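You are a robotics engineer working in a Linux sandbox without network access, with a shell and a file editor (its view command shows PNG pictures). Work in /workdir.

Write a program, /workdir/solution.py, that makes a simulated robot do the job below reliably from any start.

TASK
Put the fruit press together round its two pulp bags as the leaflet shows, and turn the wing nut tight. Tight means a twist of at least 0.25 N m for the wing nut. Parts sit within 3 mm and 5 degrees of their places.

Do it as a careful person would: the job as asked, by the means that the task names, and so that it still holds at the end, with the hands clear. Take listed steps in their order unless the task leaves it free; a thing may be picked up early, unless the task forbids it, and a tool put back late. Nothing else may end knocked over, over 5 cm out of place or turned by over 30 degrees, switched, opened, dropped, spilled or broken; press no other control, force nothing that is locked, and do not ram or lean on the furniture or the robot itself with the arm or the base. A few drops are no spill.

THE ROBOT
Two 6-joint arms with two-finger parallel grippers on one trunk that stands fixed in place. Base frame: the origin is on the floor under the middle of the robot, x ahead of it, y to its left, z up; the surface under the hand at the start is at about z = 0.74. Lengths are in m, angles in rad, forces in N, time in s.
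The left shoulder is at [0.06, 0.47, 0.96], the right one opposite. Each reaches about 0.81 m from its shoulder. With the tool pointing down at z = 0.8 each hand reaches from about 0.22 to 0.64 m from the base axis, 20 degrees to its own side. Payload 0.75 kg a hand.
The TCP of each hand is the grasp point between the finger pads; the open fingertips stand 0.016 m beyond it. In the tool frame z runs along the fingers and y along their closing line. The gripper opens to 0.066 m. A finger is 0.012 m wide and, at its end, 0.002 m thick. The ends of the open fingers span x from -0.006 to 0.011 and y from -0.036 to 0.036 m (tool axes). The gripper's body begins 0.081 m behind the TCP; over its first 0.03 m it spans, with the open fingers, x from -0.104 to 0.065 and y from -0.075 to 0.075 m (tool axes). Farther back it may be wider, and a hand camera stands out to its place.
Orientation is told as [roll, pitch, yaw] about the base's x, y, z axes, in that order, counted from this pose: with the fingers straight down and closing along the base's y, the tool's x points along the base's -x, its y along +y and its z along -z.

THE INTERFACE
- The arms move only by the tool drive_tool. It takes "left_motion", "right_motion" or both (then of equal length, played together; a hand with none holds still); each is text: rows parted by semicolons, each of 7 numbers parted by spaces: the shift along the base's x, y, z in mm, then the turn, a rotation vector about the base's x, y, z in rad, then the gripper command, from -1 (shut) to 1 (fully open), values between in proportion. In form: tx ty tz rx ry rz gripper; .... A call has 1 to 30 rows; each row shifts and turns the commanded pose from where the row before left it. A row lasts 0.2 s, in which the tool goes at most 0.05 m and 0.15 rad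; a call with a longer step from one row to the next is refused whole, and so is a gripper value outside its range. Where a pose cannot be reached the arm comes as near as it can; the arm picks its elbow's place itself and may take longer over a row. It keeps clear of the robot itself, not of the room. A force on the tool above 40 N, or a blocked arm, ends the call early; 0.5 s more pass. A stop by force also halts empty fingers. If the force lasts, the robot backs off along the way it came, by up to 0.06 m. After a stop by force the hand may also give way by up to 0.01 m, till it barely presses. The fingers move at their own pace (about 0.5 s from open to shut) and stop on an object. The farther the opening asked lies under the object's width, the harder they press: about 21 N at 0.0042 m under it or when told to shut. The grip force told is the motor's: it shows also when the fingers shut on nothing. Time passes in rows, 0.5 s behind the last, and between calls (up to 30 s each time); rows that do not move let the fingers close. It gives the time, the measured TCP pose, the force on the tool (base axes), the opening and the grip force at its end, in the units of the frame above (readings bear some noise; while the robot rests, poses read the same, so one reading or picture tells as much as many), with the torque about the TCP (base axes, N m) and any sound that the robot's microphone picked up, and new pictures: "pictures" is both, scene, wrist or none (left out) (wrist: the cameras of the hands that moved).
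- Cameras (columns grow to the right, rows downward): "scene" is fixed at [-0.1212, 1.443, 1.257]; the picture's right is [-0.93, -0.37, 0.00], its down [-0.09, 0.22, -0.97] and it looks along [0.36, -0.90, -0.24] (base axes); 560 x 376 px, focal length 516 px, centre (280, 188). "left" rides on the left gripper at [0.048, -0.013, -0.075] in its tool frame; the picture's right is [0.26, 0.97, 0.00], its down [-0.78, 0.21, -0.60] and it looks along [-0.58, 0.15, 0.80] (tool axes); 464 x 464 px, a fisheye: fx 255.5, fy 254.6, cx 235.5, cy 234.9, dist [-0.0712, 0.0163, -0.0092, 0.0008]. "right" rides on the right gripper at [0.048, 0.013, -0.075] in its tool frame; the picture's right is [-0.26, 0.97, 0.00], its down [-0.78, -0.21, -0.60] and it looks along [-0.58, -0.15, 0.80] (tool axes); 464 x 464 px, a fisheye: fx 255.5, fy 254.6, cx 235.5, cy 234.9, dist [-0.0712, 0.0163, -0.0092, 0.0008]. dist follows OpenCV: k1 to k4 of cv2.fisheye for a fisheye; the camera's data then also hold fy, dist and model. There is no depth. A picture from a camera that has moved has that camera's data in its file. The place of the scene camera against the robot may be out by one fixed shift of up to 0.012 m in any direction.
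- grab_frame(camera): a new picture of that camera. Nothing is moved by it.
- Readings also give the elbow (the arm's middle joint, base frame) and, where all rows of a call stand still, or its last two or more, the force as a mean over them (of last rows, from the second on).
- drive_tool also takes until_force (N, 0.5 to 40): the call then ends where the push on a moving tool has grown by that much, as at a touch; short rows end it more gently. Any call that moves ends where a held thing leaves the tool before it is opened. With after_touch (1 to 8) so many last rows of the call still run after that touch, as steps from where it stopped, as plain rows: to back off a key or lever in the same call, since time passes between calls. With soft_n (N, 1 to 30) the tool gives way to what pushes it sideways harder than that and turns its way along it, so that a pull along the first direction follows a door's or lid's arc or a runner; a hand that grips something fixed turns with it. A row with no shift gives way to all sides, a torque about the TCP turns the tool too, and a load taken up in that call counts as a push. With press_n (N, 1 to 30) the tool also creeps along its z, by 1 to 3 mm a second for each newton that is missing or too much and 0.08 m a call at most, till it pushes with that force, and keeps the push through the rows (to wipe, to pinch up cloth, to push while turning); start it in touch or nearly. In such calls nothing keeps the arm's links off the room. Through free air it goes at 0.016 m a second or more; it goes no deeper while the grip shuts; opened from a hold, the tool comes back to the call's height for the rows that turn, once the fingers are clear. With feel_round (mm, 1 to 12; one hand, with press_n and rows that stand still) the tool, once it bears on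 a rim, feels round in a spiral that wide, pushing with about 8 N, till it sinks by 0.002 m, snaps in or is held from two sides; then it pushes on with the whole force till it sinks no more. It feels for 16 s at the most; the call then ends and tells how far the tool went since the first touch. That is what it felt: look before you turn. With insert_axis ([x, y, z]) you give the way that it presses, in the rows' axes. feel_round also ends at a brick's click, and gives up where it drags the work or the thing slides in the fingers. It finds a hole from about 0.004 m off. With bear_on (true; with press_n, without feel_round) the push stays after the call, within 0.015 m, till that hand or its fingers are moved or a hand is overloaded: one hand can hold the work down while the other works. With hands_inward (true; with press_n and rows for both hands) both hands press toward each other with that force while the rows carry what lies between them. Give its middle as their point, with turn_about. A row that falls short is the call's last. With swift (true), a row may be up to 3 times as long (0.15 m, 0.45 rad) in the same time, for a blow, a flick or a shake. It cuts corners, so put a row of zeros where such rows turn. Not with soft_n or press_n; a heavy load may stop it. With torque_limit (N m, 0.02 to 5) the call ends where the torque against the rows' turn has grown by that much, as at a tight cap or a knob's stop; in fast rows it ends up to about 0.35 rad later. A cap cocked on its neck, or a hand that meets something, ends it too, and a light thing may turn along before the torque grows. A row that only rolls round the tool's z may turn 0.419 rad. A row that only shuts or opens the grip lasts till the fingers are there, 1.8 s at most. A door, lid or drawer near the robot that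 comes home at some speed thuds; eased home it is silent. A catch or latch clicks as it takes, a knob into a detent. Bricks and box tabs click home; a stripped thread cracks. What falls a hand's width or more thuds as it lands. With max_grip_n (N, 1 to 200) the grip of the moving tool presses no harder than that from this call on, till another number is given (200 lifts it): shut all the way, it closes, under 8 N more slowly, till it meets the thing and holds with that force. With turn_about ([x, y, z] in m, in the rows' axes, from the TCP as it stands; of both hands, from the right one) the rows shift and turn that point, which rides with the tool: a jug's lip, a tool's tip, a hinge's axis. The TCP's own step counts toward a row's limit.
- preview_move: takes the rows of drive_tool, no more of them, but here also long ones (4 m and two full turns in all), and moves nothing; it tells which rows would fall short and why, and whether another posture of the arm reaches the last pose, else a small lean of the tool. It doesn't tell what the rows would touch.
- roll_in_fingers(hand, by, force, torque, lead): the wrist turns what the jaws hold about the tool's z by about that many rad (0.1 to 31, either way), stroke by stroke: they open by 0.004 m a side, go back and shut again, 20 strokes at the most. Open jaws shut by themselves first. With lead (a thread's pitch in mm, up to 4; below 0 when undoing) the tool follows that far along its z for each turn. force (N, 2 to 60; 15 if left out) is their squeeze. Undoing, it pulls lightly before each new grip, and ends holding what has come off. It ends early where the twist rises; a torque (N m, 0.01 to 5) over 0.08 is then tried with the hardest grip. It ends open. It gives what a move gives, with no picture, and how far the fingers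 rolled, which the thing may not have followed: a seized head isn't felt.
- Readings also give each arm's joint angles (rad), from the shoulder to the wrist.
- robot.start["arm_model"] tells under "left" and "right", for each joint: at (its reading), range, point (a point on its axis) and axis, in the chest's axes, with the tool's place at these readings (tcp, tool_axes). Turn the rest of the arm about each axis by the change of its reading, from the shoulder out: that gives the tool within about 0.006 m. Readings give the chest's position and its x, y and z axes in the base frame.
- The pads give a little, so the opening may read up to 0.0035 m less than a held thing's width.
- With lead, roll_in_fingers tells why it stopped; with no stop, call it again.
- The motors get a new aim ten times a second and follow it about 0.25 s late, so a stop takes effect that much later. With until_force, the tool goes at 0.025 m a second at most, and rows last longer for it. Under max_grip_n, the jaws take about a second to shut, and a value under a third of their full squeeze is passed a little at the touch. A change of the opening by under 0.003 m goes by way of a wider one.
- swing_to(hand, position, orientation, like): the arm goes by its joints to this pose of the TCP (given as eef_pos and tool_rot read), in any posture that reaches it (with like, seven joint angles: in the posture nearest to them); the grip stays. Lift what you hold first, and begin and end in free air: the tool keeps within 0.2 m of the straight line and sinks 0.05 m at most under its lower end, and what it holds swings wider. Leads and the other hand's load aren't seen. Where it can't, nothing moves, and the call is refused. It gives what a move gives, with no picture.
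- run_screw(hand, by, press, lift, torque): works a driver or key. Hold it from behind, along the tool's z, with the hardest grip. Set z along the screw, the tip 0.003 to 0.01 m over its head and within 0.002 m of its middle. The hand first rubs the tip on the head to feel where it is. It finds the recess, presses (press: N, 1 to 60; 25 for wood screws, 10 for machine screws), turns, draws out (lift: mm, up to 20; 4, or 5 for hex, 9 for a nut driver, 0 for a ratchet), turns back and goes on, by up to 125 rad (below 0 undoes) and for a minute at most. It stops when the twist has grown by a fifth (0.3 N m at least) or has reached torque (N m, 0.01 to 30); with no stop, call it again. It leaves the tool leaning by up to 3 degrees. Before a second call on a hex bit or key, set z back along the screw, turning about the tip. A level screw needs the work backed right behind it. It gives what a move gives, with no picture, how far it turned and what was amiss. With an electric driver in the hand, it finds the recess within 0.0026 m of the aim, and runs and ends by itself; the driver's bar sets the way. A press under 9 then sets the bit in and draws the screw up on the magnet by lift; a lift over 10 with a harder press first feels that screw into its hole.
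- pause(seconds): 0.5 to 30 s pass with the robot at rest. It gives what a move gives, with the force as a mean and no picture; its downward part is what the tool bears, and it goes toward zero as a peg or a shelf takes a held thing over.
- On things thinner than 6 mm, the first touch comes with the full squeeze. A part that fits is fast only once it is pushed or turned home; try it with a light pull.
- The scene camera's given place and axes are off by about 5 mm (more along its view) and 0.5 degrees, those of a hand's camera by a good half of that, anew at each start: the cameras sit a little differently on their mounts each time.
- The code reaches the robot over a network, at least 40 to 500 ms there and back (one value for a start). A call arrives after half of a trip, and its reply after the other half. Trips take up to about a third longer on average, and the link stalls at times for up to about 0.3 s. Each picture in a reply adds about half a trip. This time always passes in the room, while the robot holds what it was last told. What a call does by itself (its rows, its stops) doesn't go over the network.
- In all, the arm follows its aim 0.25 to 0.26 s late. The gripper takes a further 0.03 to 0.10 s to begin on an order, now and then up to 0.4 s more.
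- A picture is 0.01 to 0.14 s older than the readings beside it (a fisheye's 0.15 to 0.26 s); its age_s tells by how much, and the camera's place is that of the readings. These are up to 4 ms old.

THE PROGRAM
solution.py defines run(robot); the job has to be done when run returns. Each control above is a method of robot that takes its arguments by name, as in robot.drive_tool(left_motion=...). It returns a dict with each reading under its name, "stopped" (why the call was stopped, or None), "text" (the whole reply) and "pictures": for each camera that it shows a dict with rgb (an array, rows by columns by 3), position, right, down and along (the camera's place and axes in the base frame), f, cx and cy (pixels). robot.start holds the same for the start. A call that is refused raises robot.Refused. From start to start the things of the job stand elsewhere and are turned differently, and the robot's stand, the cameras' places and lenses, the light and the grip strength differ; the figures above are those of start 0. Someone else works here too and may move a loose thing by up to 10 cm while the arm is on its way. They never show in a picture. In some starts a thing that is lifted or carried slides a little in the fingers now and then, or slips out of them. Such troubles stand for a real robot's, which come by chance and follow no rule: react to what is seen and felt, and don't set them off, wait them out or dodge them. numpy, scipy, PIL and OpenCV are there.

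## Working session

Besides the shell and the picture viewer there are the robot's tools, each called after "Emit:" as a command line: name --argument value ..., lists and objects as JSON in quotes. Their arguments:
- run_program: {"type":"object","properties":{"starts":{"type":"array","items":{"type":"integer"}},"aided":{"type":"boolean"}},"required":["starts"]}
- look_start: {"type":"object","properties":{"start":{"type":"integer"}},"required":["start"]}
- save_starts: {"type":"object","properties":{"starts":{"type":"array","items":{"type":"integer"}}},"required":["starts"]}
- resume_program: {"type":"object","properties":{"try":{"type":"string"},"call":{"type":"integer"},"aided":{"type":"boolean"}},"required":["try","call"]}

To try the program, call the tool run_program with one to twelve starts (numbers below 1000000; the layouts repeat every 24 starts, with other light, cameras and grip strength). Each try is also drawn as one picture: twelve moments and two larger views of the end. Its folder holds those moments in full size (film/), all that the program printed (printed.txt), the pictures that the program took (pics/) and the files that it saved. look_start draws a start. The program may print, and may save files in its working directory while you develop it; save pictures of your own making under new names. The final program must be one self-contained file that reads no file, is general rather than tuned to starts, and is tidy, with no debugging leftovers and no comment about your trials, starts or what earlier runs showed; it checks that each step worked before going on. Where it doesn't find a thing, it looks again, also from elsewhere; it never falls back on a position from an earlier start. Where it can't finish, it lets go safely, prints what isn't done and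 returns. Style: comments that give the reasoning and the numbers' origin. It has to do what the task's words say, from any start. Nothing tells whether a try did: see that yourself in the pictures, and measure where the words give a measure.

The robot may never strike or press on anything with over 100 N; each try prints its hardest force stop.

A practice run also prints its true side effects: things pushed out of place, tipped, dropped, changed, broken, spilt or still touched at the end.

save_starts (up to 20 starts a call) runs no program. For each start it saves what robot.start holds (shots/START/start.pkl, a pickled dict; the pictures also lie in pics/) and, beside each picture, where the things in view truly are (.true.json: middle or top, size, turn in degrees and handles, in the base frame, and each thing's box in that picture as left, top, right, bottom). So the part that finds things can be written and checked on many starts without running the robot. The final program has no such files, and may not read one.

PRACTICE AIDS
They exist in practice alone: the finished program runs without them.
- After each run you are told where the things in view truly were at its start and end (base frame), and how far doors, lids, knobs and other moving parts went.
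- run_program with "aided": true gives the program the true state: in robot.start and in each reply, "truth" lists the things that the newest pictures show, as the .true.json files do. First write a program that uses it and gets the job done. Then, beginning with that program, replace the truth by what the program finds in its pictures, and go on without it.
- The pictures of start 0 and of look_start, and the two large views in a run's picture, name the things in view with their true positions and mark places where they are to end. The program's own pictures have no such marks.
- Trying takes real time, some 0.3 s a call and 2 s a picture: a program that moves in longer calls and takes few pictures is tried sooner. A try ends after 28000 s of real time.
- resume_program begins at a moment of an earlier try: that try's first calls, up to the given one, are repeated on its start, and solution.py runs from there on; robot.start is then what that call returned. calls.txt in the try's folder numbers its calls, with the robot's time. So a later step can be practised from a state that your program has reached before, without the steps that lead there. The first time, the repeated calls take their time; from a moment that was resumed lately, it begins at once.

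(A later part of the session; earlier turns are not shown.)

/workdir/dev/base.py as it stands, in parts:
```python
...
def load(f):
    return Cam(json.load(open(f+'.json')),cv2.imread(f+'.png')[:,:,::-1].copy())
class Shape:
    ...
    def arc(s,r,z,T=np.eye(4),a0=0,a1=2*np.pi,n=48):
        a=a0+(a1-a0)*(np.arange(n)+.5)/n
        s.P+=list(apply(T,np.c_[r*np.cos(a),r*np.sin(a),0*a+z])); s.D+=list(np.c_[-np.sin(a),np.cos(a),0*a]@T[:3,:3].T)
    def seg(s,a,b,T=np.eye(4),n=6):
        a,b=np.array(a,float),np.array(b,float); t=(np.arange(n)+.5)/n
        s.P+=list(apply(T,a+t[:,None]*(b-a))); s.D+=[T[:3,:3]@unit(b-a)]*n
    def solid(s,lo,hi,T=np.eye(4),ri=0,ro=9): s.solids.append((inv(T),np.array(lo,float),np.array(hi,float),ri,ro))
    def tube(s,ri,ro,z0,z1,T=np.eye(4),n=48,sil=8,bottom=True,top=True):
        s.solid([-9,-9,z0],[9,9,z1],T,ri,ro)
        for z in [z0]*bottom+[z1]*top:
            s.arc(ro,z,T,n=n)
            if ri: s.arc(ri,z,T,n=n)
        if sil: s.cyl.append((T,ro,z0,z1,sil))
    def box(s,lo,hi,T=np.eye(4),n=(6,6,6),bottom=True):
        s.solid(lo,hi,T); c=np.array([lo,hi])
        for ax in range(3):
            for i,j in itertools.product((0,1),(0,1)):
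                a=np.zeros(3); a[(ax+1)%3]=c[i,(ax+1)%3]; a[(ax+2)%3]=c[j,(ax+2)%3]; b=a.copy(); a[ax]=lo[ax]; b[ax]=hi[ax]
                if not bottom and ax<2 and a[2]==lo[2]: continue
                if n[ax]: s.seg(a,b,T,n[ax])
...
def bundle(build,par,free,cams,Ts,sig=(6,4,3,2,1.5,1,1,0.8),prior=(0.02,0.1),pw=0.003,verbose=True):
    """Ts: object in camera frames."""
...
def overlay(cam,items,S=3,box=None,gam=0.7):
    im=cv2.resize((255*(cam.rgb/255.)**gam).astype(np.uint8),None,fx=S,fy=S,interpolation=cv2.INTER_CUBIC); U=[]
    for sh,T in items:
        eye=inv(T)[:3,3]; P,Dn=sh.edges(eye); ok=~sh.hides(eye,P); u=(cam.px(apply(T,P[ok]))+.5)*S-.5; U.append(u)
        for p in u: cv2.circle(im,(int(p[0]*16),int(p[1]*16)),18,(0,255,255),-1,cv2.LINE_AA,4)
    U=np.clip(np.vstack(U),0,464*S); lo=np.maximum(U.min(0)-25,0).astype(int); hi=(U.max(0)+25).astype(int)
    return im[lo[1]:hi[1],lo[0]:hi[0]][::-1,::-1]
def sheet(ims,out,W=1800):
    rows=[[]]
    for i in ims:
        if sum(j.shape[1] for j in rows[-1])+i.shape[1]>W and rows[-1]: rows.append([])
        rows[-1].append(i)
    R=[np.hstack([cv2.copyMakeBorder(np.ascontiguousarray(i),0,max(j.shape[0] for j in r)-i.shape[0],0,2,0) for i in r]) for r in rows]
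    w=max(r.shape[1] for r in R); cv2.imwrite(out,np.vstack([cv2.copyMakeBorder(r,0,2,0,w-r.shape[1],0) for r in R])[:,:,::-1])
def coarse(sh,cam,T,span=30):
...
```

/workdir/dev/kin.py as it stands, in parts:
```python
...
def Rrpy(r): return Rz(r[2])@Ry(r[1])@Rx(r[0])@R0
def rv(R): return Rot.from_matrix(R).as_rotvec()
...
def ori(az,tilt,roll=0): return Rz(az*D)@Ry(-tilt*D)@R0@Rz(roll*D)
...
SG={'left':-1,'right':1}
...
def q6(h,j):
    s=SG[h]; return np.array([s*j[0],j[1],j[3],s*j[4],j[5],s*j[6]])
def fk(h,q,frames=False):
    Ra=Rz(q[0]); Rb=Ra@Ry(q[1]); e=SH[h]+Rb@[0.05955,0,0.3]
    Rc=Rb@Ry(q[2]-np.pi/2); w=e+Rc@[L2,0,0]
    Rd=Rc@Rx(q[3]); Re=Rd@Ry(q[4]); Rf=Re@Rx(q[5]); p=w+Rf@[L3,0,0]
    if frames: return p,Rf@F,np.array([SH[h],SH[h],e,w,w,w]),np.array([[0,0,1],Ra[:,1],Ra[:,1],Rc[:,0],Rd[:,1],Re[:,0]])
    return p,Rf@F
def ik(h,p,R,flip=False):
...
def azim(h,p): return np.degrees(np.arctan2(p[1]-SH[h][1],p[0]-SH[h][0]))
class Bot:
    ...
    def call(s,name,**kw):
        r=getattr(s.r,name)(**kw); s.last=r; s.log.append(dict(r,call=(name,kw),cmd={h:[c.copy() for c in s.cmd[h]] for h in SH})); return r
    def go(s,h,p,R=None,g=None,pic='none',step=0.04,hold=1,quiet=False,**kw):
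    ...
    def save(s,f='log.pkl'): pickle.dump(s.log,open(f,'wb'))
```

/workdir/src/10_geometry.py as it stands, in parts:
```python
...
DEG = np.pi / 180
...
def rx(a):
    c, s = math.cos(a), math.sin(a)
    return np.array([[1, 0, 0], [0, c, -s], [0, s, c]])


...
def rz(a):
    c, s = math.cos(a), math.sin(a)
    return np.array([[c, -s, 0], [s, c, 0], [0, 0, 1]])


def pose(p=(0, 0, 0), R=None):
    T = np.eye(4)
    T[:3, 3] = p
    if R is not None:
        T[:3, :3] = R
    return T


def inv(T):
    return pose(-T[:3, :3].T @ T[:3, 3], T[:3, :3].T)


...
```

View /workdir/v/a.png

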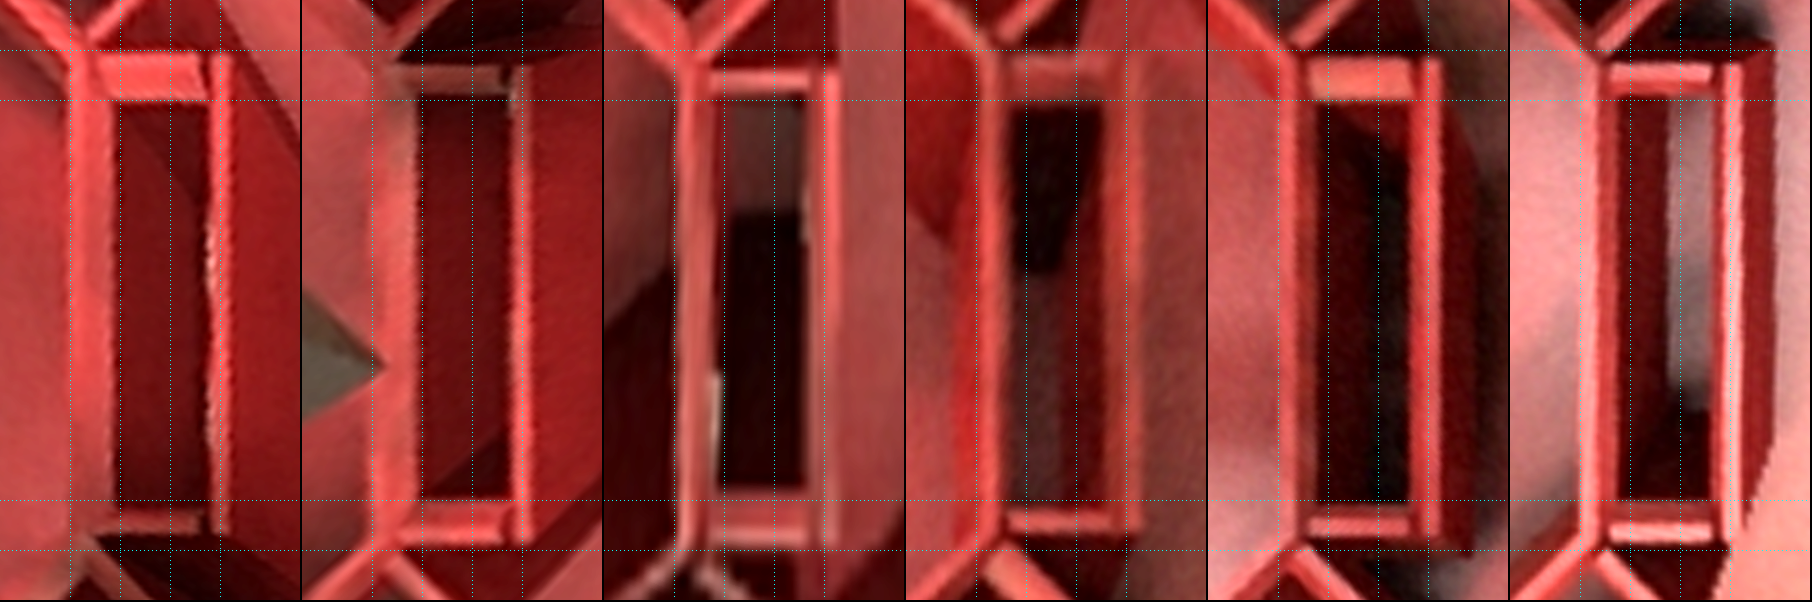

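```bash
cd /workdir; cat > dev/m_parts.py <<'E'
exec(open('/workdir/dev/base.py').read())
def screen(p):
    s=Shape(); s.tube(0,0.0525,0,p['t'],sil=0,n=64); s.tube(p['ri'],p['ro'],p['t'],p['h'],n=24,sil=6); return s
def plate(p):
    s=Shape(); s.tube(0,0.0545,0,p['t'],sil=3,n=64); s.tube(p['ri'],p['ro'],p['t'],p['h'],n=32,sil=8); return s
def washer(p):
    s=Shape(); s.tube(p['ri'],0.021,0,p['h'],sil=2,n=40); return s
def nut(p):
    s=Shape(); s.tube(p['ri'],0.016,0,p['h'],sil=5,n=32); return s
def hoop(p):
    s=Shape(); tn=np.tan(np.pi/8); A=0.073
    for k in range(8):
        T=pose(R=rz(k*np.pi/4)); s.solid([p['a1'],-A*tn,0],[A,A*tn,p['h']],T); s.solid([p['a0'],-A*tn,p['h']-p['t']],[A,A*tn,p['h']],T)
        for a,z in((A,0),(A,p['h']),(p['a0'],p['h']),(p['a1'],0)): s.seg([a,-a*tn,z],[a,a*tn,z],T,10)
        s.seg([A,A*tn,0],[A,A*tn,p['h']],T,4)
    for k in (0,1): s.box([p['l0'],-p['lw'],p['h']],[p['l1'],p['lw'],p['lh']],pose(R=rz(k*np.pi)),n=(2,6,5))
    return s
def bag(p):
    s=Shape(); g=p['g']; s.solid([-9,g,0],[9,9,p['h']],ri=p['ri'],ro=p['ro']); s.cyl.append((np.eye(4),p['ro'],0,p['h'],16))
    for z in(0,p['h']):
        for r,n in((p['ro'],32),(p['ri'],8)): a=np.arcsin(g/r); s.arc(r,z,a0=a,a1=np.pi-a,n=n)
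        for k in(1,-1): s.seg([k*p['ri'],g,z],[k*p['ro'],g,z],n=8)
    for k in(1,-1): s.seg([k*p['ro'],g,0],[k*p['ro'],g,p['h']],n=12)
    return s
d='/workdir/runs/005_start2/pics/'
J=dict(screen=(screen,dict(t=.002,ri=.008,ro=.011,h=.022),['002_right','003_right','005_right'],pose([.277,-.183,.75])),
 plate=(plate,dict(t=.016,ri=.0075,ro=.018,h=.05),['010_right','011_right','012_right'],pose([.337,-.412,.749],rx(10*DEG))),
 washer=(washer,dict(ri=.008,h=.006),['045_left','046_left','043_left','040_left'],pose([.393,.544,.74])),
 nut=(nut,dict(ri=.0075,h=.024),['040_left','042_left','043_left','051_left'],pose([.455,.484,.74],rz(-8*DEG))),
 hoop=(hoop,dict(a0=.061,a1=.07,h=.022,t=.003,l0=.064,l1=.07,lw=.013,lh=.041),['016_right','017_right','020_right','021_right','025_right','028_right'],pose([.48,-.225,.75],rz(-90*DEG))),
 bag=(bag,dict(g=.003,ri=.0135,ro=.052,h=.08),['055_left','056_left'],pose([.365+.0265*np.sin(84*DEG),.196-.0265*np.cos(84*DEG),.75],rz(84*DEG))))
if __name__=='__main__':
  ims=[];out={}
  for k in sys.argv[1:]:
    f,par,fs,W=J[k]; cams=[load(d+x) for x in fs]
    Ts=[coarse(f(par),c,inv(c.T)@W,36) for c in cams]; print(k)
    par,Ts=bundle(f,par,[q for q in par if not (k=='bag' and q=='h')],cams,Ts,sig=(5,4,3,2,2,2,1.5,1.5,1,1,0.8,.8),prior=(0.01,0.04))
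    pickle.dump((par,Ts),open(f'/workdir/dev/{k}.pkl','wb'))
    ims+=[overlay(c,[(f(par),T)],S=2.2 if k not in('washer','nut') else 3) for c,T in zip(cams,Ts)][:3]
  sheet(ims,'/workdir/v/a.png')
E
python3 dev/m_parts.py screen plate washer nut hoop bag
```

```text
screen
t=0.02(0.10) ri=7.94(0.05) ro=7.93(0.05) h=19.29(0.14)
rms/found [[0.54, 0.94], [0.15, 0.98], [0.23, 0.93]]
plate
t=17.70(0.17) ri=7.86(0.04) ro=19.81(0.03) h=52.97(0.19)
rms/found [[0.36, 0.79], [0.32, 0.83], [0.39, 0.92]]
washer
ri=7.90(0.03) h=5.50(0.08)
rms/found [[0.42, 0.87], [0.38, 0.9], [0.45, 0.88], [0.36, 0.91]]
nut
ri=7.62(0.04) h=26.22(0.21)
rms/found [[0.55, 0.84], [0.35, 0.9], [0.38, 0.91], [0.35, 0.87]]
hoop
a0=59.53(0.04) a1=72.77(0.15) h=26.23(0.12) t=3.00(1.50) l0=64.07(0.05) l1=70.63(0.05) lw=13.06(0.05) lh=44.94(0.13)
rms/found [[0.43, 0.96], [0.57, 0.81], [0.68, 0.8], [0.53, 0.85], [0.53, 0.88], [0.51, 0.83]]
bag
g=-0.06(0.25) ri=13.11(0.21) ro=52.10(0.23)
rms/found [[0.54, 0.38], [0.57, 0.87]]
```

View /workdir/v/a.png

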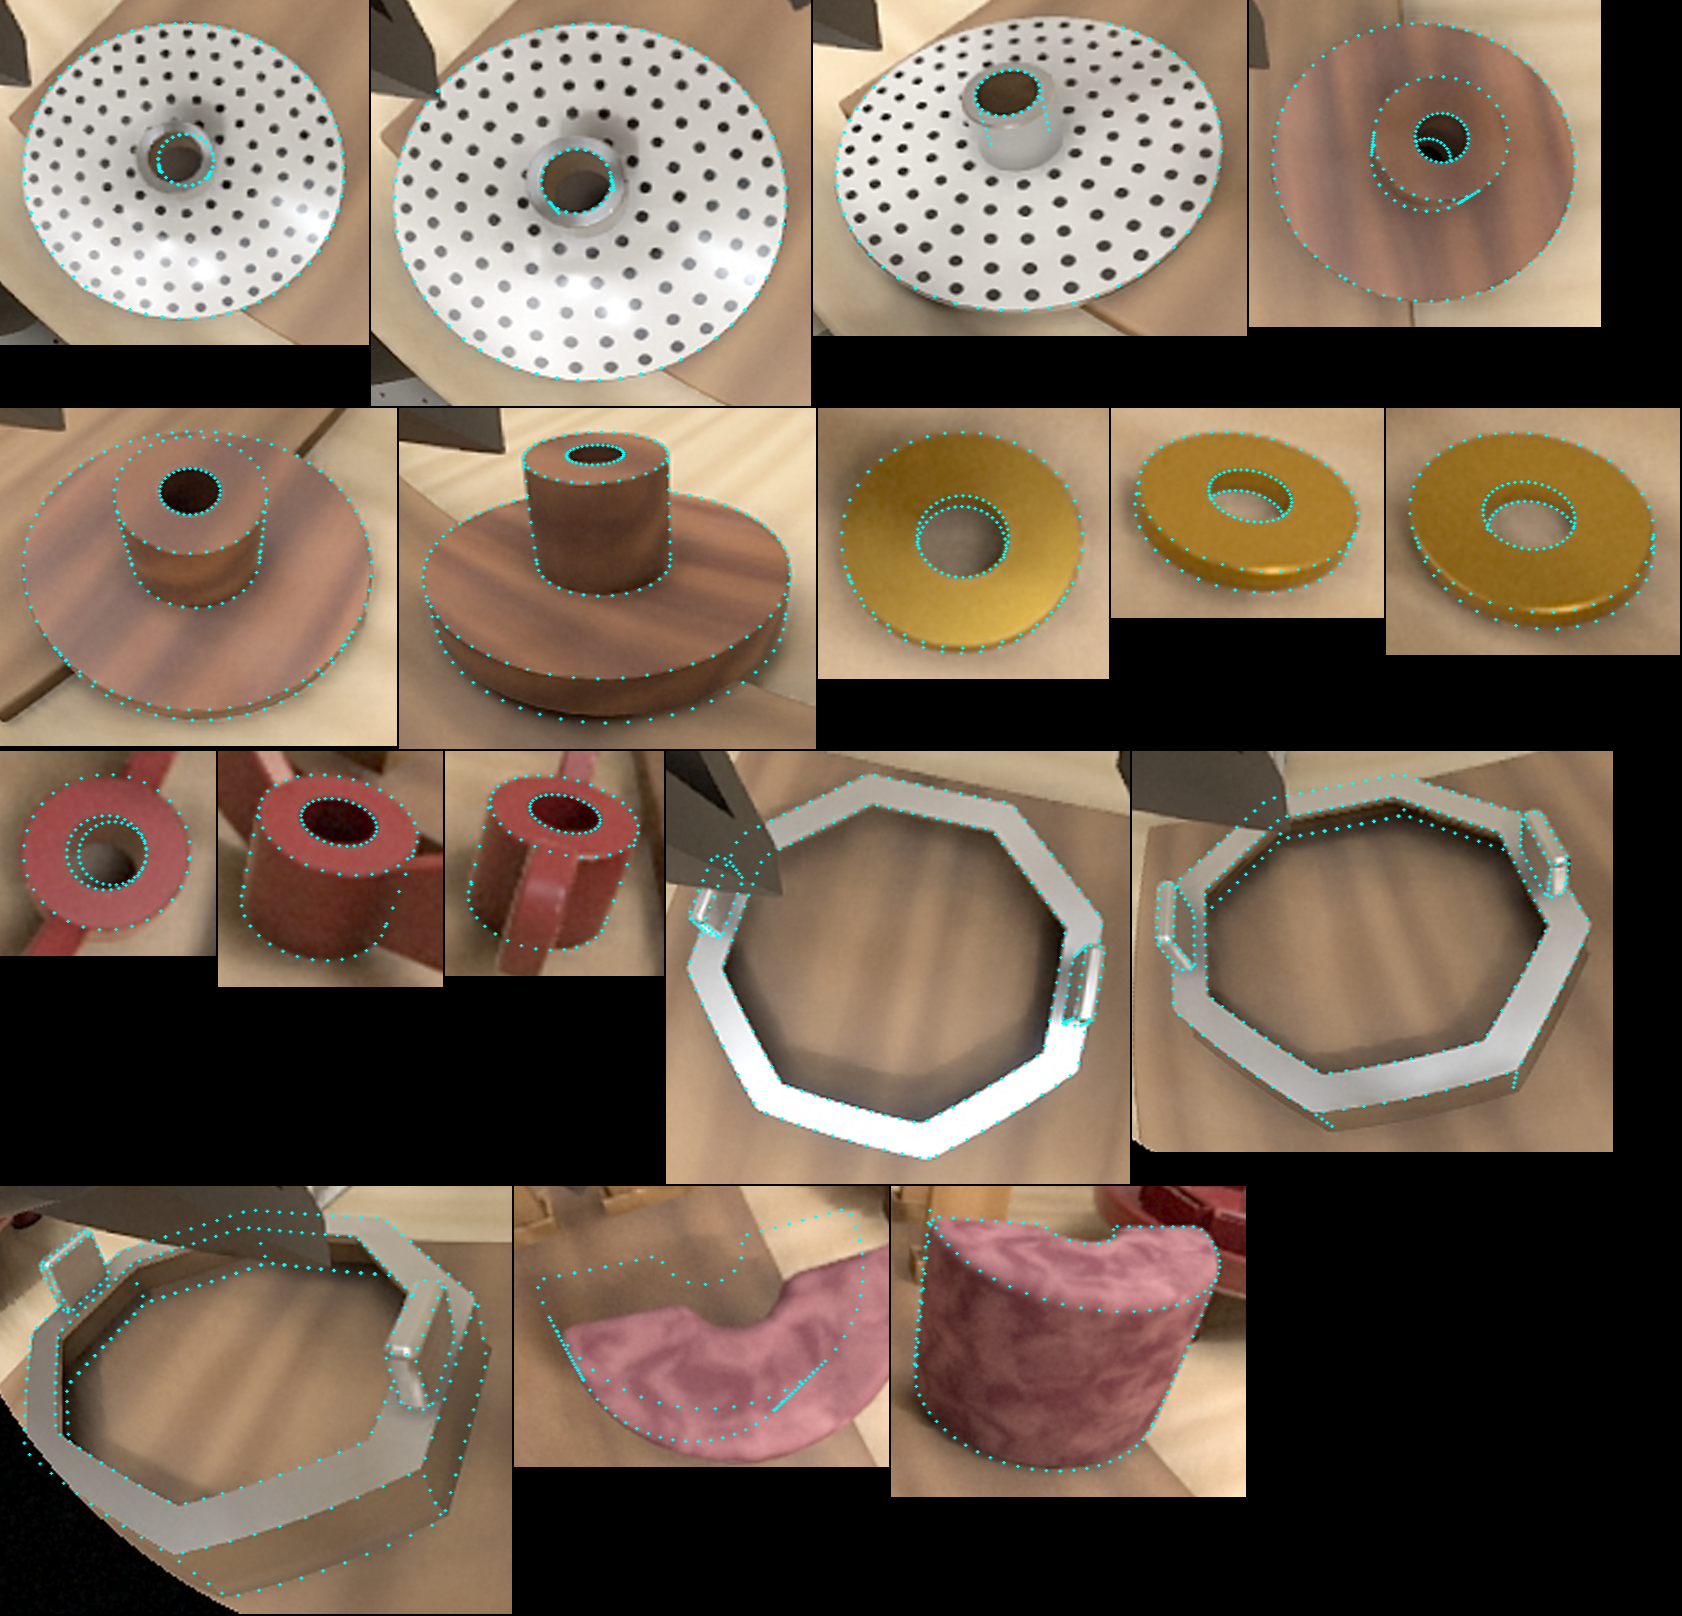

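```bash
cd /workdir
python3 - <<'E'
import sys; sys.path.insert(0,'/workdir/dev')
from kin import *
np.set_printoptions(suppress=True,linewidth=200,precision=1)
for s in (2,11):
  L=pickle.load(open(f'/workdir/runs/006_start{s}/log.pkl','rb'))
  h='right'; prev=None
  i0=[i for i,r in enumerate(L) if r['call'][0]=='swing_to'][0]
  for r in L[i0+1:i0+(25 if s==2 else 9)]:
    qc=ik(h,*r['cmd'][h]); qm=ik(h,r[h+'_eef_pos'],Rrpy(r[h+'_tool_rot'])); qj=q6(h,r[h+'_joint angles'])
    if prev is not None: print(r['call'][1]['right_motion'].count(';'),'dc',1000*(qc-prev[0]),'dm',1000*(qj-prev[1]),'err',1000*(qj-qc))
    prev=qc,qj
E
head -c 900 runs/006_start2/printed.txt
```

```text
0 dc [  5.9   4.3  -3.2 -11.4  -5.6   0.4] dm [  0.  -2.   0. -12.   0.   0.] err [-3.2 21.5  5.4  1.8  9.6  0.5]
0 dc [-27.9  -2.6 -15.  -17.6 -13.1  -7.6] dm [-20.   0.   0. -21. -16.  -5.] err [ 4.7 24.1 20.3 -1.7  6.7  3.1]
0 dc [ 12.3  31.3  -3.9  82.  -39.9  21.1] dm [  4.  14.  -3.  77. -42.  10.] err [-3.7  6.8 21.2 -6.6  4.6 -8. ]
0 dc [ 1.4  0.1 -1.1 -2.8 -1.4  0.7] dm [ 2.  2. -7.  3.  0.  4.] err [-3.   8.7 15.3 -0.9  6.  -4.6]
0 dc [-4.5 -0.9 -0.7  4.9  1.9  3.2] dm [0. 0. 0. 4. 0. 7.] err [ 1.5  9.6 16.  -1.7  4.  -0.8]
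0 dc [ -7.8  -1.6   9.4  35.8 -30.2  36.3] dm [  0.   0.   0.  27. -29.  36.] err [  9.4  11.2   6.6 -10.6   5.2  -1.2]
1 dc [ 40.4  23.4   7.9 -18.8  87.5 117.6] dm [ 28.  17.   7. -10.  78. 109.] err [-3.   4.8  5.7 -1.8 -4.2 -9.8]
1 dc [ 2.7  2.   0.5 -3.6 -0.   2. ] dm [0. 2. 1. 0. 0. 5.] err [-5.7  4.8  6.1  1.9 -4.2 -6.8]
1 dc [ -5.8   1.8   1.9   6.3 -10.7  -6. ] dm [0. 5. 0. 2. 0. 0.] err [ 0.1  8.   4.2 -2.4  6.4 -0.8]
1 dc [ -5.2 -14.   20.9 -11.9   7.9  -6.2] dm [  0.   0.  19. -11.   7.  -4.] err [ 5.3 22.1  2.3 -1.5  5.5  1.4]
1 dc [  47.5   39.6   19.  -132.2    3.1   41. ] dm [  38.   23.   23. -132.   -5.   39.] err [-4.2  5.4  6.3 -1.3 -2.6 -0.6]
3 dc [ 1.5 -0.9  2.7 -4.  -2.   2.8] dm [ 2.  2.  0. -2.  0.  2.] err [-3.7  8.4  3.6  0.7 -0.6 -1.4]
3 dc [ 0.2  9.   0.8 -5.7 -3.4 -9.8] dm [  0.   7.   0.  -2.   0. -11.] err [-3.9  6.4  2.7  4.4  2.8 -2.6]
3 dc [-15.3   7.6   7.   31.1 -18.1  40.5] dm [ -7.   9.   5.  21. -18.  42.] err [ 4.4  7.8  0.8 -5.7  2.9 -1.1]
3 dc [ -8.6  47.2 -13.  -44.1  15.   61.9] dm [ -9.  47.   0. -44.   9.  63.] err [ 4.1  7.6 13.8 -5.6 -3.1 -0. ]
0 dc [ 0.2 -0.9 -2.  -4.2  1.5  3. ] dm [ 0.  1. -1.  0.  2.  2.] err [ 3.8  9.4 14.8 -1.4 -2.6 -1. ]
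0 dc [ -0.7  -4.8   3.9 -11.5  -6.4   5.6] dm [-2.  0.  0. -5. -2.  1.] err [ 2.6 14.3 10.8  5.2  1.8 -5.6]
0 dc [-27.    4.6  -7.    2.6  -1.8   4.9] dm [-26.   2.  -6.  -9.   0.  11.] err [ 3.6 11.6 11.8 -6.5  3.6  0.6]
0 dc [ 20.8 -22.8  42.6  43.6  50.6  69.9] dm [11.  0. 23. 53. 51. 54.] err [ -6.3  34.4  -7.8   3.    4.  -15.3]
0 dc [ 1.2  1.3  0.1 -4.3 -0.4 -2.3] dm [ 5. -3.  5. -5.  2. 10.] err [-2.4 30.1 -2.9  2.3  6.4 -3. ]
0 dc [-6.4  1.2 -2.6 -9.3 -9.4  2.4] dm [  0.   0.   0. -11.  -2.   2.] err [ 4.  29.  -0.4  0.5 13.8 -3.4]
0 dc [ 4.3 15.9 -0.2 25.  33.7 27.6] dm [ 0.  0.  0. 28. 26. 16.] err [ -0.4  13.1  -0.2   3.5   6.2 -15. ]
0 dc [-71.   36.9  10.2  25.4  22.3  23. ] dm [-66.  29.  13.  21.  16.  29.] err [ 4.6  5.2  2.6 -0.9 -0.1 -9. ]
0 dc [  5.9   4.3  -3.2 -11.4  -5.6   0.4] dm [  0.  -2.   2.  -2. -12. -11.] err [-0.2 23.5  5.4  2.8  2.6 -1.5]
0 dc [-27.9  -2.6 -15.  -17.6 -13.1  -7.6] dm [-21.   0.  -3. -26.  -4.  -3.] err [ 6.7 26.1 17.3 -5.7 11.7  3.1]
0 dc [ 12.3  31.3  -3.9  82.  -39.9  21.1] dm [  0.   7.  -2.  81. -45.  14.] err [-5.7  1.8 19.2 -6.6  6.6 -4. ]
0 dc [ 1.4  0.1 -1.1 -2.8 -1.4  0.7] dm [ 0.  3. -4.  3. -2.  3.] err [-7.   4.7 16.3 -0.9  6.  -1.6]
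0 dc [-4.5 -0.9 -0.7  4.9  1.9  3.2] dm [0. 2. 0. 4. 0. 0.] err [-2.5  7.6 17.  -1.7  4.  -4.8]
0 dc [ -7.8  -1.6   9.4  35.8 -30.2  36.3] dm [  0.   0.  -1.  38. -29.  30.] err [  5.4   9.2   6.6   0.4   5.2 -11.2]
1 dc [ 40.4  23.4   7.9 -18.8  87.5 117.6] dm [ 28.  19.   3. -14.  83. 117.] err [ -7.    4.8   1.7   5.2   0.8 -11.8]
23:21:29
{'stopped': None, 'text': 'every row is in reach', 'every row is in reach': '', 'truth': [{'name': 'press pan', 'centre': [0.45, 0.02, 0.84], 'size': [0.21, 0.241, 0.2], 'yaw': -90.0, 'tilt': 0, 'foot_top_z': [0.74, 0.94]}, {'name': 'drain screen', 'centre': [0.277, -0.183, 0.761], 'size': [0.105, 0.105, 0.022], 'yaw': -133.0, 'tilt': 0, 'foot_top_z': [0.75, 0.772]}, {'name': 'pulp bag', 'centre': [0.623, 0.427, 0.78], 'size': [0.103, 0.049, 0.08], 'yaw': 0.0, 'tilt': 0, 'foot_top_z': [0.74, 0.82]}, {'name': 'pulp bag', 'centre': [0.365, 0.196, 0.79], 'size': [0.103, 0.049, 0.08], 'yaw': 84.0, 'tilt': 0, 'foot_top_z': [0.75, 0.83]}, {'name': 'stave', 'centre': [0.54, 0.418, 0.805], 'size': [0.04, 0.009, 0.11], 'yaw': -90.0, 'tilt': 0, 'foot_top_z': [0.75, 0.86]}, {'name': 'stave', 'centre': [0.54, 0.346, 0.805], 'size': [0.04, 0.009, 0.11], 'yaw': -90.0, 'tilt': 0, 'foot_top_z':
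```

```bash
cd /workdir; cat >> dev/kin.py <<'E'
def jpath(h,qa,qb):
    n=1
    while True:
        P=[fk(h,qa+(qb-qa)*i/n) for i in range(n+1)]
        if all(np.linalg.norm(b[0]-a[0])<0.047 and np.linalg.norm(rv(b[1]@a[1].T))<0.145 for a,b in zip(P,P[1:])) and np.abs(qb-qa).max()/n<0.2: return P
        n+=1
def goq(s,h,q,g=None,pic='none',hold=1):
    if g is None: g=s.g[h]
    s.g[h]=g
    P=jpath(h,ik(h,*s.cmd[h]),q)
    rows=[' '.join('%.3f'%v for v in (b[0]-a[0])*1000)+' '+' '.join('%.5f'%v for v in rv(b[1]@a[1].T))+' %g'%g for a,b in zip(P,P[1:])]+['0 0 0 0 0 0 %g'%g]*hold
    s.cmd[h]=list(P[-1])
    while rows:
        r=s.call('drive_tool',**{h+'_motion':';'.join(rows[:30])},pictures=pic if len(rows)<=30 else 'none'); rows=rows[30:]
        if r['stopped'] or 'out of reach' in r['text']:
            print('short',h,np.round(q,2),[l for l in r['text'].split('\n') if not l.startswith(('left_','right_','chest','t:'))][0][:150]); s.cmd[h]=list(s.pose(h)); break
    return r
Bot.goq=goq
E
cat > solution.py <<'E'
import sys; sys.path.insert(0,'/workdir/dev')
from kin import *
HAND=np.array([[0,0,.016],[.065,0,-.075],[-.104,0,-.096],[.035,.075,-.081],[-.035,.075,-.081],[.035,-.075,-.081],[-.035,-.075,-.081]])
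def run(robot):
    b=Bot(robot); rng=np.random.default_rng(int(robot.start['pictures']['scene']['position'][0]*1e4)%1000)
    c=np.array([0.45,0.02,0.8])
    low=lambda p,R:(p+HAND@R.T)[:,2].min()
    try:
      for h in('right','left'):
        o='left' if h=='right' else 'right'
        b.goq(o,ik(o,[0.35,-0.5*SG[o],1.03],ori(0,0)))
        b.goq(h,ik(h,[0.35,-0.2*SG[h],1.03],ori(40*SG[h],0)))
        n=0
        while n<26:
            p=np.array([rng.uniform(.25,.58),rng.uniform(-.25,.25),rng.uniform(.98,1.06)])
            R=ori(azim(h,p)+rng.uniform(-90,90),rng.uniform(-10,55),0 if rng.random()<.5 else rng.uniform(-170,170))
            q=ik(h,p,R)
            if q is None or q[4]<.3 or q[4]>2.05 or abs(q[3])>2 or abs(q[5])>2.9 or q[2]<.5 or q[1]>1.1: continue
            v=R.T@(c-p)-[.048,0,-.075]; d=np.linalg.norm(v); v/=d
            if d>.34 or not -.45<v[0]<-.05 or abs(v[1])>.22 or v[2]<0: continue
            if min(low(*x) for x in jpath(h,ik(h,*b.cmd[h]),q))<.97: continue
            b.goq(h,q,pic='wrist',hold=2); n+=1
            if n in(1,8,15):
                for j in ([0,3],[1,4],[2,5])[n//7]:
                    for s in(1,-1):
                        e=np.zeros(6); e[j]=s*.06 if j not in (1,2) else -.06*(s>0)
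                        b.goq(h,q+e,hold=0); b.goq(h,q,pic='wrist',hold=2)
        for g in (0.3,-0.4,-0.75,-1,1): b.goq(h,ik(h,[0.35,-0.3*SG[h],1.03],ori(30*SG[h],10)),g=g,pic='wrist',hold=5)
      b.goq('left',ik('left',[0.35,0.5,1.03],ori(0,0)))
      h='right'; c[2]=0; az=azim(h,c)-15; R=ori(az,10,90); u=np.array([-np.cos(az*D),-np.sin(az*D),0]); p=c+0.1*u
      b.goq(h,ik(h,p+[0,0,0.98],R),g=0.3); b.go(h,p+[0,0,0.84],R,quiet=True); b.go(h,p+[0,0,0.77],R,until_force=12,quiet=True)
      b.go(h,b.cmd[h][0]+[0,0,0.002],R,g=-1,hold=4,quiet=True)
      b.go(h,b.cmd[h][0]+[-.11,-.02,0],R,step=0.01,quiet=True)
      b.go(h,b.cmd[h][0]+[.012,0,0],R,g=0.3,hold=3,quiet=True)
      b.go(h,b.cmd[h][0]+[0,0,0.2],R,pic='both',quiet=True)
    finally: b.save()
E
```

```text
(no output)
```

Emit:
run_program --starts '[2,26,50,74,98]'

```text
start 2: the program ran to its end; ended at 257 s after 122 calls; force stops 0; side effects: none; picture: runs/007_start2/film.png
truly, at the start (base frame, m): press pan middle [0.45, 0.02, 0.84], turned -90.0 degrees; drain screen middle [0.277, -0.183, 0.761], turned -133.0 degrees; pulp bag middle [0.623, 0.427, 0.78], turned 0.0 degrees; pulp bag middle [0.365, 0.196, 0.79], turned 84.0 degrees; stave middle [0.54, 0.418, 0.805], turned -90.0 degrees; stave middle [0.54, 0.346, 0.805], turned -90.0 degrees; stave middle [0.54, 0.274, 0.805], turned -90.0 degrees; stave middle [0.54, 0.202, 0.805], turned -90.0 degrees; stave middle [0.475, 0.418, 0.805], turned -90.0 degrees; stave middle [0.475, 0.346, 0.805], turned -90.0 degrees; stave middle [0.475, 0.274, 0.805], turned -90.0 degrees; stave middle [0.475, 0.202, 0.805], turned -90.0 degrees; basket hoop middle [0.48, -0.225, 0.77], turned -90.0 degrees; pressing plate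 middle [0.337, -0.416, 0.774], turned 10.0 degrees; thrust washer middle [0.393, 0.544, 0.743], turned -178.0 degrees; wing nut middle [0.455, 0.484, 0.758], turned -8.0 degrees
truly, at the end (base frame, m): press pan middle [0.374, -0.022, 0.84], turned -95.0 degrees; drain screen middle [0.277, -0.183, 0.761], turned -133.0 degrees; pulp bag middle [0.623, 0.427, 0.78], turned 0.0 degrees; pulp bag middle [0.365, 0.196, 0.79], turned 84.0 degrees; stave middle [0.54, 0.418, 0.805], turned -90.0 degrees; stave middle [0.54, 0.346, 0.805], turned -90.0 degrees; stave middle [0.54, 0.274, 0.805], turned -90.0 degrees; stave middle [0.54, 0.202, 0.805], turned -90.0 degrees; stave middle [0.475, 0.418, 0.805], turned -90.0 degrees; stave middle [0.475, 0.346, 0.805], turned -90.0 degrees; stave middle [0.475, 0.274, 0.805], turned -90.0 degrees; stave middle [0.475, 0.202, 0.805], turned -90.0 degrees; basket hoop middle [0.48, -0.225, 0.77], turned -90.0 degrees; pressing plate middle [0.337, -0.416, 0.774], turned 10.0 degrees; thrust washer middle [0.393, 0.544, 0.743], turned -178.0 degrees; wing nut middle [0.455, 0.484, 0.758], turned -8.0 degrees
    ["right joints allow a turn about the tool's z of: [1.047, -4.887]", "stopped in row 2 (right hand): the force on the tool changed by as much as was asked; the commanded pose now lies on the row's line, as far along as the tool got"]

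start 26: the program ran to its end; ended at 291 s after 125 calls; force stops 0; side effects: none; picture: runs/007_start26/film.png
truly, at the start (base frame, m): press pan middle [0.45, 0.02, 0.84], turned -90.0 degrees; drain screen middle [0.277, -0.183, 0.761], turned -133.0 degrees; pulp bag middle [0.623, 0.427, 0.78], turned 0.0 degrees; pulp bag middle [0.365, 0.196, 0.79], turned 84.0 degrees; stave middle [0.54, 0.418, 0.805], turned -90.0 degrees; stave middle [0.54, 0.346, 0.805], turned -90.0 degrees; stave middle [0.54, 0.274, 0.805], turned -90.0 degrees; stave middle [0.54, 0.202, 0.805], turned -90.0 degrees; stave middle [0.475, 0.418, 0.805], turned -90.0 degrees; stave middle [0.475, 0.346, 0.805], turned -90.0 degrees; stave middle [0.475, 0.274, 0.805], turned -90.0 degrees; stave middle [0.475, 0.202, 0.805], turned -90.0 degrees; basket hoop middle [0.48, -0.225, 0.77], turned -90.0 degrees; pressing plate middle [0.337, -0.416, 0.774], turned 10.0 degrees; thrust washer middle [0.393, 0.544, 0.743], turned -178.0 degrees; wing nut middle [0.455, 0.484, 0.758], turned -8.0 degrees
truly, at the end (base frame, m): press pan middle [0.372, -0.026, 0.84], turned -97.0 degrees; drain screen middle [0.277, -0.183, 0.761], turned -133.0 degrees; pulp bag middle [0.623, 0.427, 0.78], turned 0.0 degrees; pulp bag middle [0.365, 0.196, 0.79], turned 84.0 degrees; stave middle [0.54, 0.418, 0.805], turned -90.0 degrees; stave middle [0.54, 0.346, 0.805], turned -90.0 degrees; stave middle [0.54, 0.274, 0.805], turned -90.0 degrees; stave middle [0.54, 0.202, 0.805], turned -90.0 degrees; stave middle [0.475, 0.418, 0.805], turned -90.0 degrees; stave middle [0.475, 0.346, 0.805], turned -90.0 degrees; stave middle [0.475, 0.274, 0.805], turned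 -90.0 degrees; stave middle [0.475, 0.202, 0.805], turned -90.0 degrees; basket hoop middle [0.48, -0.225, 0.77], turned -90.0 degrees; pressing plate middle [0.337, -0.416, 0.774], turned 10.0 degrees; thrust washer middle [0.393, 0.544, 0.743], turned -178.0 degrees; wing nut middle [0.455, 0.484, 0.758], turned -8.0 degrees
    ["right joints allow a turn about the tool's z of: [1.047, -4.887]", "stopped in row 2 (right hand): the force on the tool changed by as much as was asked; the commanded pose now lies on the row's line, as far along as the tool got"]

start 50: the program ran to its end; ended at 288 s after 123 calls; force stops 0; side effects: none; picture: runs/007_start50/film.png
truly, at the start (base frame, m): press pan middle [0.45, 0.02, 0.84], turned -90.0 degrees; drain screen middle [0.277, -0.183, 0.761], turned -133.0 degrees; pulp bag middle [0.623, 0.427, 0.78], turned 0.0 degrees; pulp bag middle [0.365, 0.196, 0.79], turned 84.0 degrees; stave middle [0.54, 0.418, 0.805], turned -90.0 degrees; stave middle [0.54, 0.346, 0.805], turned -90.0 degrees; stave middle [0.54, 0.274, 0.805], turned -90.0 degrees; stave middle [0.54, 0.202, 0.805], turned -90.0 degrees; stave middle [0.475, 0.418, 0.805], turned -90.0 degrees; stave middle [0.475, 0.346, 0.805], turned -90.0 degrees; stave middle [0.475, 0.274, 0.805], turned -90.0 degrees; stave middle [0.475, 0.202, 0.805], turned -90.0 degrees; basket hoop middle [0.48, -0.225, 0.77], turned -90.0 degrees; pressing plate middle [0.337, -0.416, 0.774], turned 10.0 degrees; thrust washer middle [0.394, 0.544, 0.743], turned -178.0 degrees; wing nut middle [0.455, 0.484, 0.758], turned -8.0 degrees
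truly, at the end (base frame, m): press pan middle [0.371, -0.023, 0.84], turned -95.0 degrees; drain screen middle [0.277, -0.183, 0.761], turned -133.0 degrees; pulp bag middle [0.623, 0.427, 0.78], turned 0.0 degrees; pulp bag middle [0.365, 0.196, 0.79], turned 84.0 degrees; stave middle [0.54, 0.418, 0.805], turned -90.0 degrees; stave middle [0.54, 0.346, 0.805], turned -90.0 degrees; stave middle [0.54, 0.274, 0.805], turned -90.0 degrees; stave middle [0.54, 0.202, 0.805], turned -90.0 degrees; stave middle [0.475, 0.418, 0.805], turned -90.0 degrees; stave middle [0.475, 0.346, 0.805], turned -90.0 degrees; stave middle [0.475, 0.274, 0.805], turned -90.0 degrees; stave middle [0.475, 0.202, 0.805], turned -90.0 degrees; basket hoop middle [0.48, -0.225, 0.77], turned -90.0 degrees; pressing plate middle [0.337, -0.416, 0.774], turned 10.0 degrees; thrust washer middle [0.394, 0.544, 0.743], turned -178.0 degrees; wing nut middle [0.455, 0.484, 0.758], turned -8.0 degrees
    ["right joints allow a turn about the tool's z of: [1.047, -4.887]", "stopped in row 2 (right hand): the force on the tool changed by as much as was asked; the commanded pose now lies on the row's line, as far along as the tool got"]

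start 74: the program ran to its end; ended at 288 s after 125 calls; force stops 0; side effects: none; picture: runs/007_start74/film.png
truly, at the start (base frame, m): press pan middle [0.45, 0.02, 0.84], turned -90.0 degrees; drain screen middle [0.277, -0.183, 0.761], turned -133.0 degrees; pulp bag middle [0.623, 0.427, 0.78], turned 0.0 degrees; pulp bag middle [0.365, 0.196, 0.79], turned 84.0 degrees; stave middle [0.54, 0.418, 0.805], turned -90.0 degrees; stave middle [0.54, 0.346, 0.805], turned -90.0 degrees; stave middle [0.54, 0.274, 0.805], turned -90.0 degrees; stave middle [0.54, 0.202, 0.805], turned -90.0 degrees; stave middle [0.475, 0.418, 0.805], turned -90.0 degrees; stave middle [0.475, 0.346, 0.805], turned -90.0 degrees; stave middle [0.475, 0.274, 0.805], turned -90.0 degrees; stave middle [0.475, 0.202, 0.805], turned -90.0 degrees; basket hoop middle [0.48, -0.225, 0.77], turned -90.0 degrees; pressing plate middle [0.337, -0.416, 0.774], turned 10.0 degrees; thrust washer middle [0.394, 0.544, 0.743], turned -178.0 degrees; wing nut middle [0.455, 0.484, 0.758], turned -8.0 degrees
truly, at the end (base frame, m): press pan middle [0.377, -0.022, 0.84], turned -96.0 degrees; drain screen middle [0.277, -0.183, 0.761], turned -133.0 degrees; pulp bag middle [0.623, 0.427, 0.78], turned 0.0 degrees; pulp bag middle [0.365, 0.196, 0.79], turned 84.0 degrees; stave middle [0.54, 0.418, 0.805], turned -90.0 degrees; stave middle [0.54, 0.346, 0.805], turned -90.0 degrees; stave middle [0.54, 0.274, 0.805], turned -90.0 degrees; stave middle [0.54, 0.202, 0.805], turned -90.0 degrees; stave middle [0.475, 0.418, 0.805], turned -90.0 degrees; stave middle [0.475, 0.346, 0.805], turned -90.0 degrees; stave middle [0.475, 0.274, 0.805], turned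 -90.0 degrees; stave middle [0.475, 0.202, 0.805], turned -90.0 degrees; basket hoop middle [0.48, -0.225, 0.77], turned -90.0 degrees; pressing plate middle [0.337, -0.416, 0.774], turned 10.0 degrees; thrust washer middle [0.394, 0.544, 0.743], turned -178.0 degrees; wing nut middle [0.455, 0.484, 0.758], turned -8.0 degrees
    ["right joints allow a turn about the tool's z of: [1.047, -4.887]", "stopped in row 2 (right hand): the force on the tool changed by as much as was asked; the commanded pose now lies on the row's line, as far along as the tool got"]

start 98: the program ran to its end; ended at 282 s after 123 calls; force stops 0; side effects: none; picture: runs/007_start98/film.png
truly, at the start (base frame, m): press pan middle [0.45, 0.02, 0.84], turned -90.0 degrees; drain screen middle [0.277, -0.183, 0.761], turned -133.0 degrees; pulp bag middle [0.623, 0.427, 0.78], turned 0.0 degrees; pulp bag middle [0.365, 0.196, 0.79], turned 84.0 degrees; stave middle [0.54, 0.418, 0.805], turned -90.0 degrees; stave middle [0.54, 0.346, 0.805], turned -90.0 degrees; stave middle [0.54, 0.274, 0.805], turned -90.0 degrees; stave middle [0.54, 0.202, 0.805], turned -90.0 degrees; stave middle [0.475, 0.418, 0.805], turned -90.0 degrees; stave middle [0.475, 0.346, 0.805], turned -90.0 degrees; stave middle [0.475, 0.274, 0.805], turned -90.0 degrees; stave middle [0.475, 0.202, 0.805], turned -90.0 degrees; basket hoop middle [0.48, -0.225, 0.77], turned -90.0 degrees; pressing plate middle [0.337, -0.416, 0.774], turned 10.0 degrees; thrust washer middle [0.394, 0.544, 0.743], turned -178.0 degrees; wing nut middle [0.455, 0.484, 0.758], turned -8.0 degrees
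truly, at the end (base frame, m): press pan middle [0.371, -0.023, 0.84], turned -94.0 degrees; drain screen middle [0.277, -0.183, 0.761], turned -133.0 degrees; pulp bag middle [0.623, 0.427, 0.78], turned 0.0 degrees; pulp bag middle [0.365, 0.196, 0.79], turned 84.0 degrees; stave middle [0.54, 0.418, 0.805], turned -90.0 degrees; stave middle [0.54, 0.346, 0.805], turned -90.0 degrees; stave middle [0.54, 0.274, 0.805], turned -90.0 degrees; stave middle [0.54, 0.202, 0.805], turned -90.0 degrees; stave middle [0.475, 0.418, 0.805], turned -90.0 degrees; stave middle [0.475, 0.346, 0.805], turned -90.0 degrees; stave middle [0.475, 0.274, 0.805], turned -90.0 degrees; stave middle [0.475, 0.202, 0.805], turned -90.0 degrees; basket hoop middle [0.48, -0.225, 0.77], turned -90.0 degrees; pressing plate middle [0.337, -0.416, 0.774], turned 10.0 degrees; thrust washer middle [0.394, 0.544, 0.743], turned -178.0 degrees; wing nut middle [0.455, 0.484, 0.758], turned -8.0 degrees
    ["right joints allow a turn about the tool's z of: [1.047, -4.887]", "stopped in row 2 (right hand): the force on the tool changed by as much as was asked; the commanded pose now lies on the row's line, as far along as the tool got"]
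```

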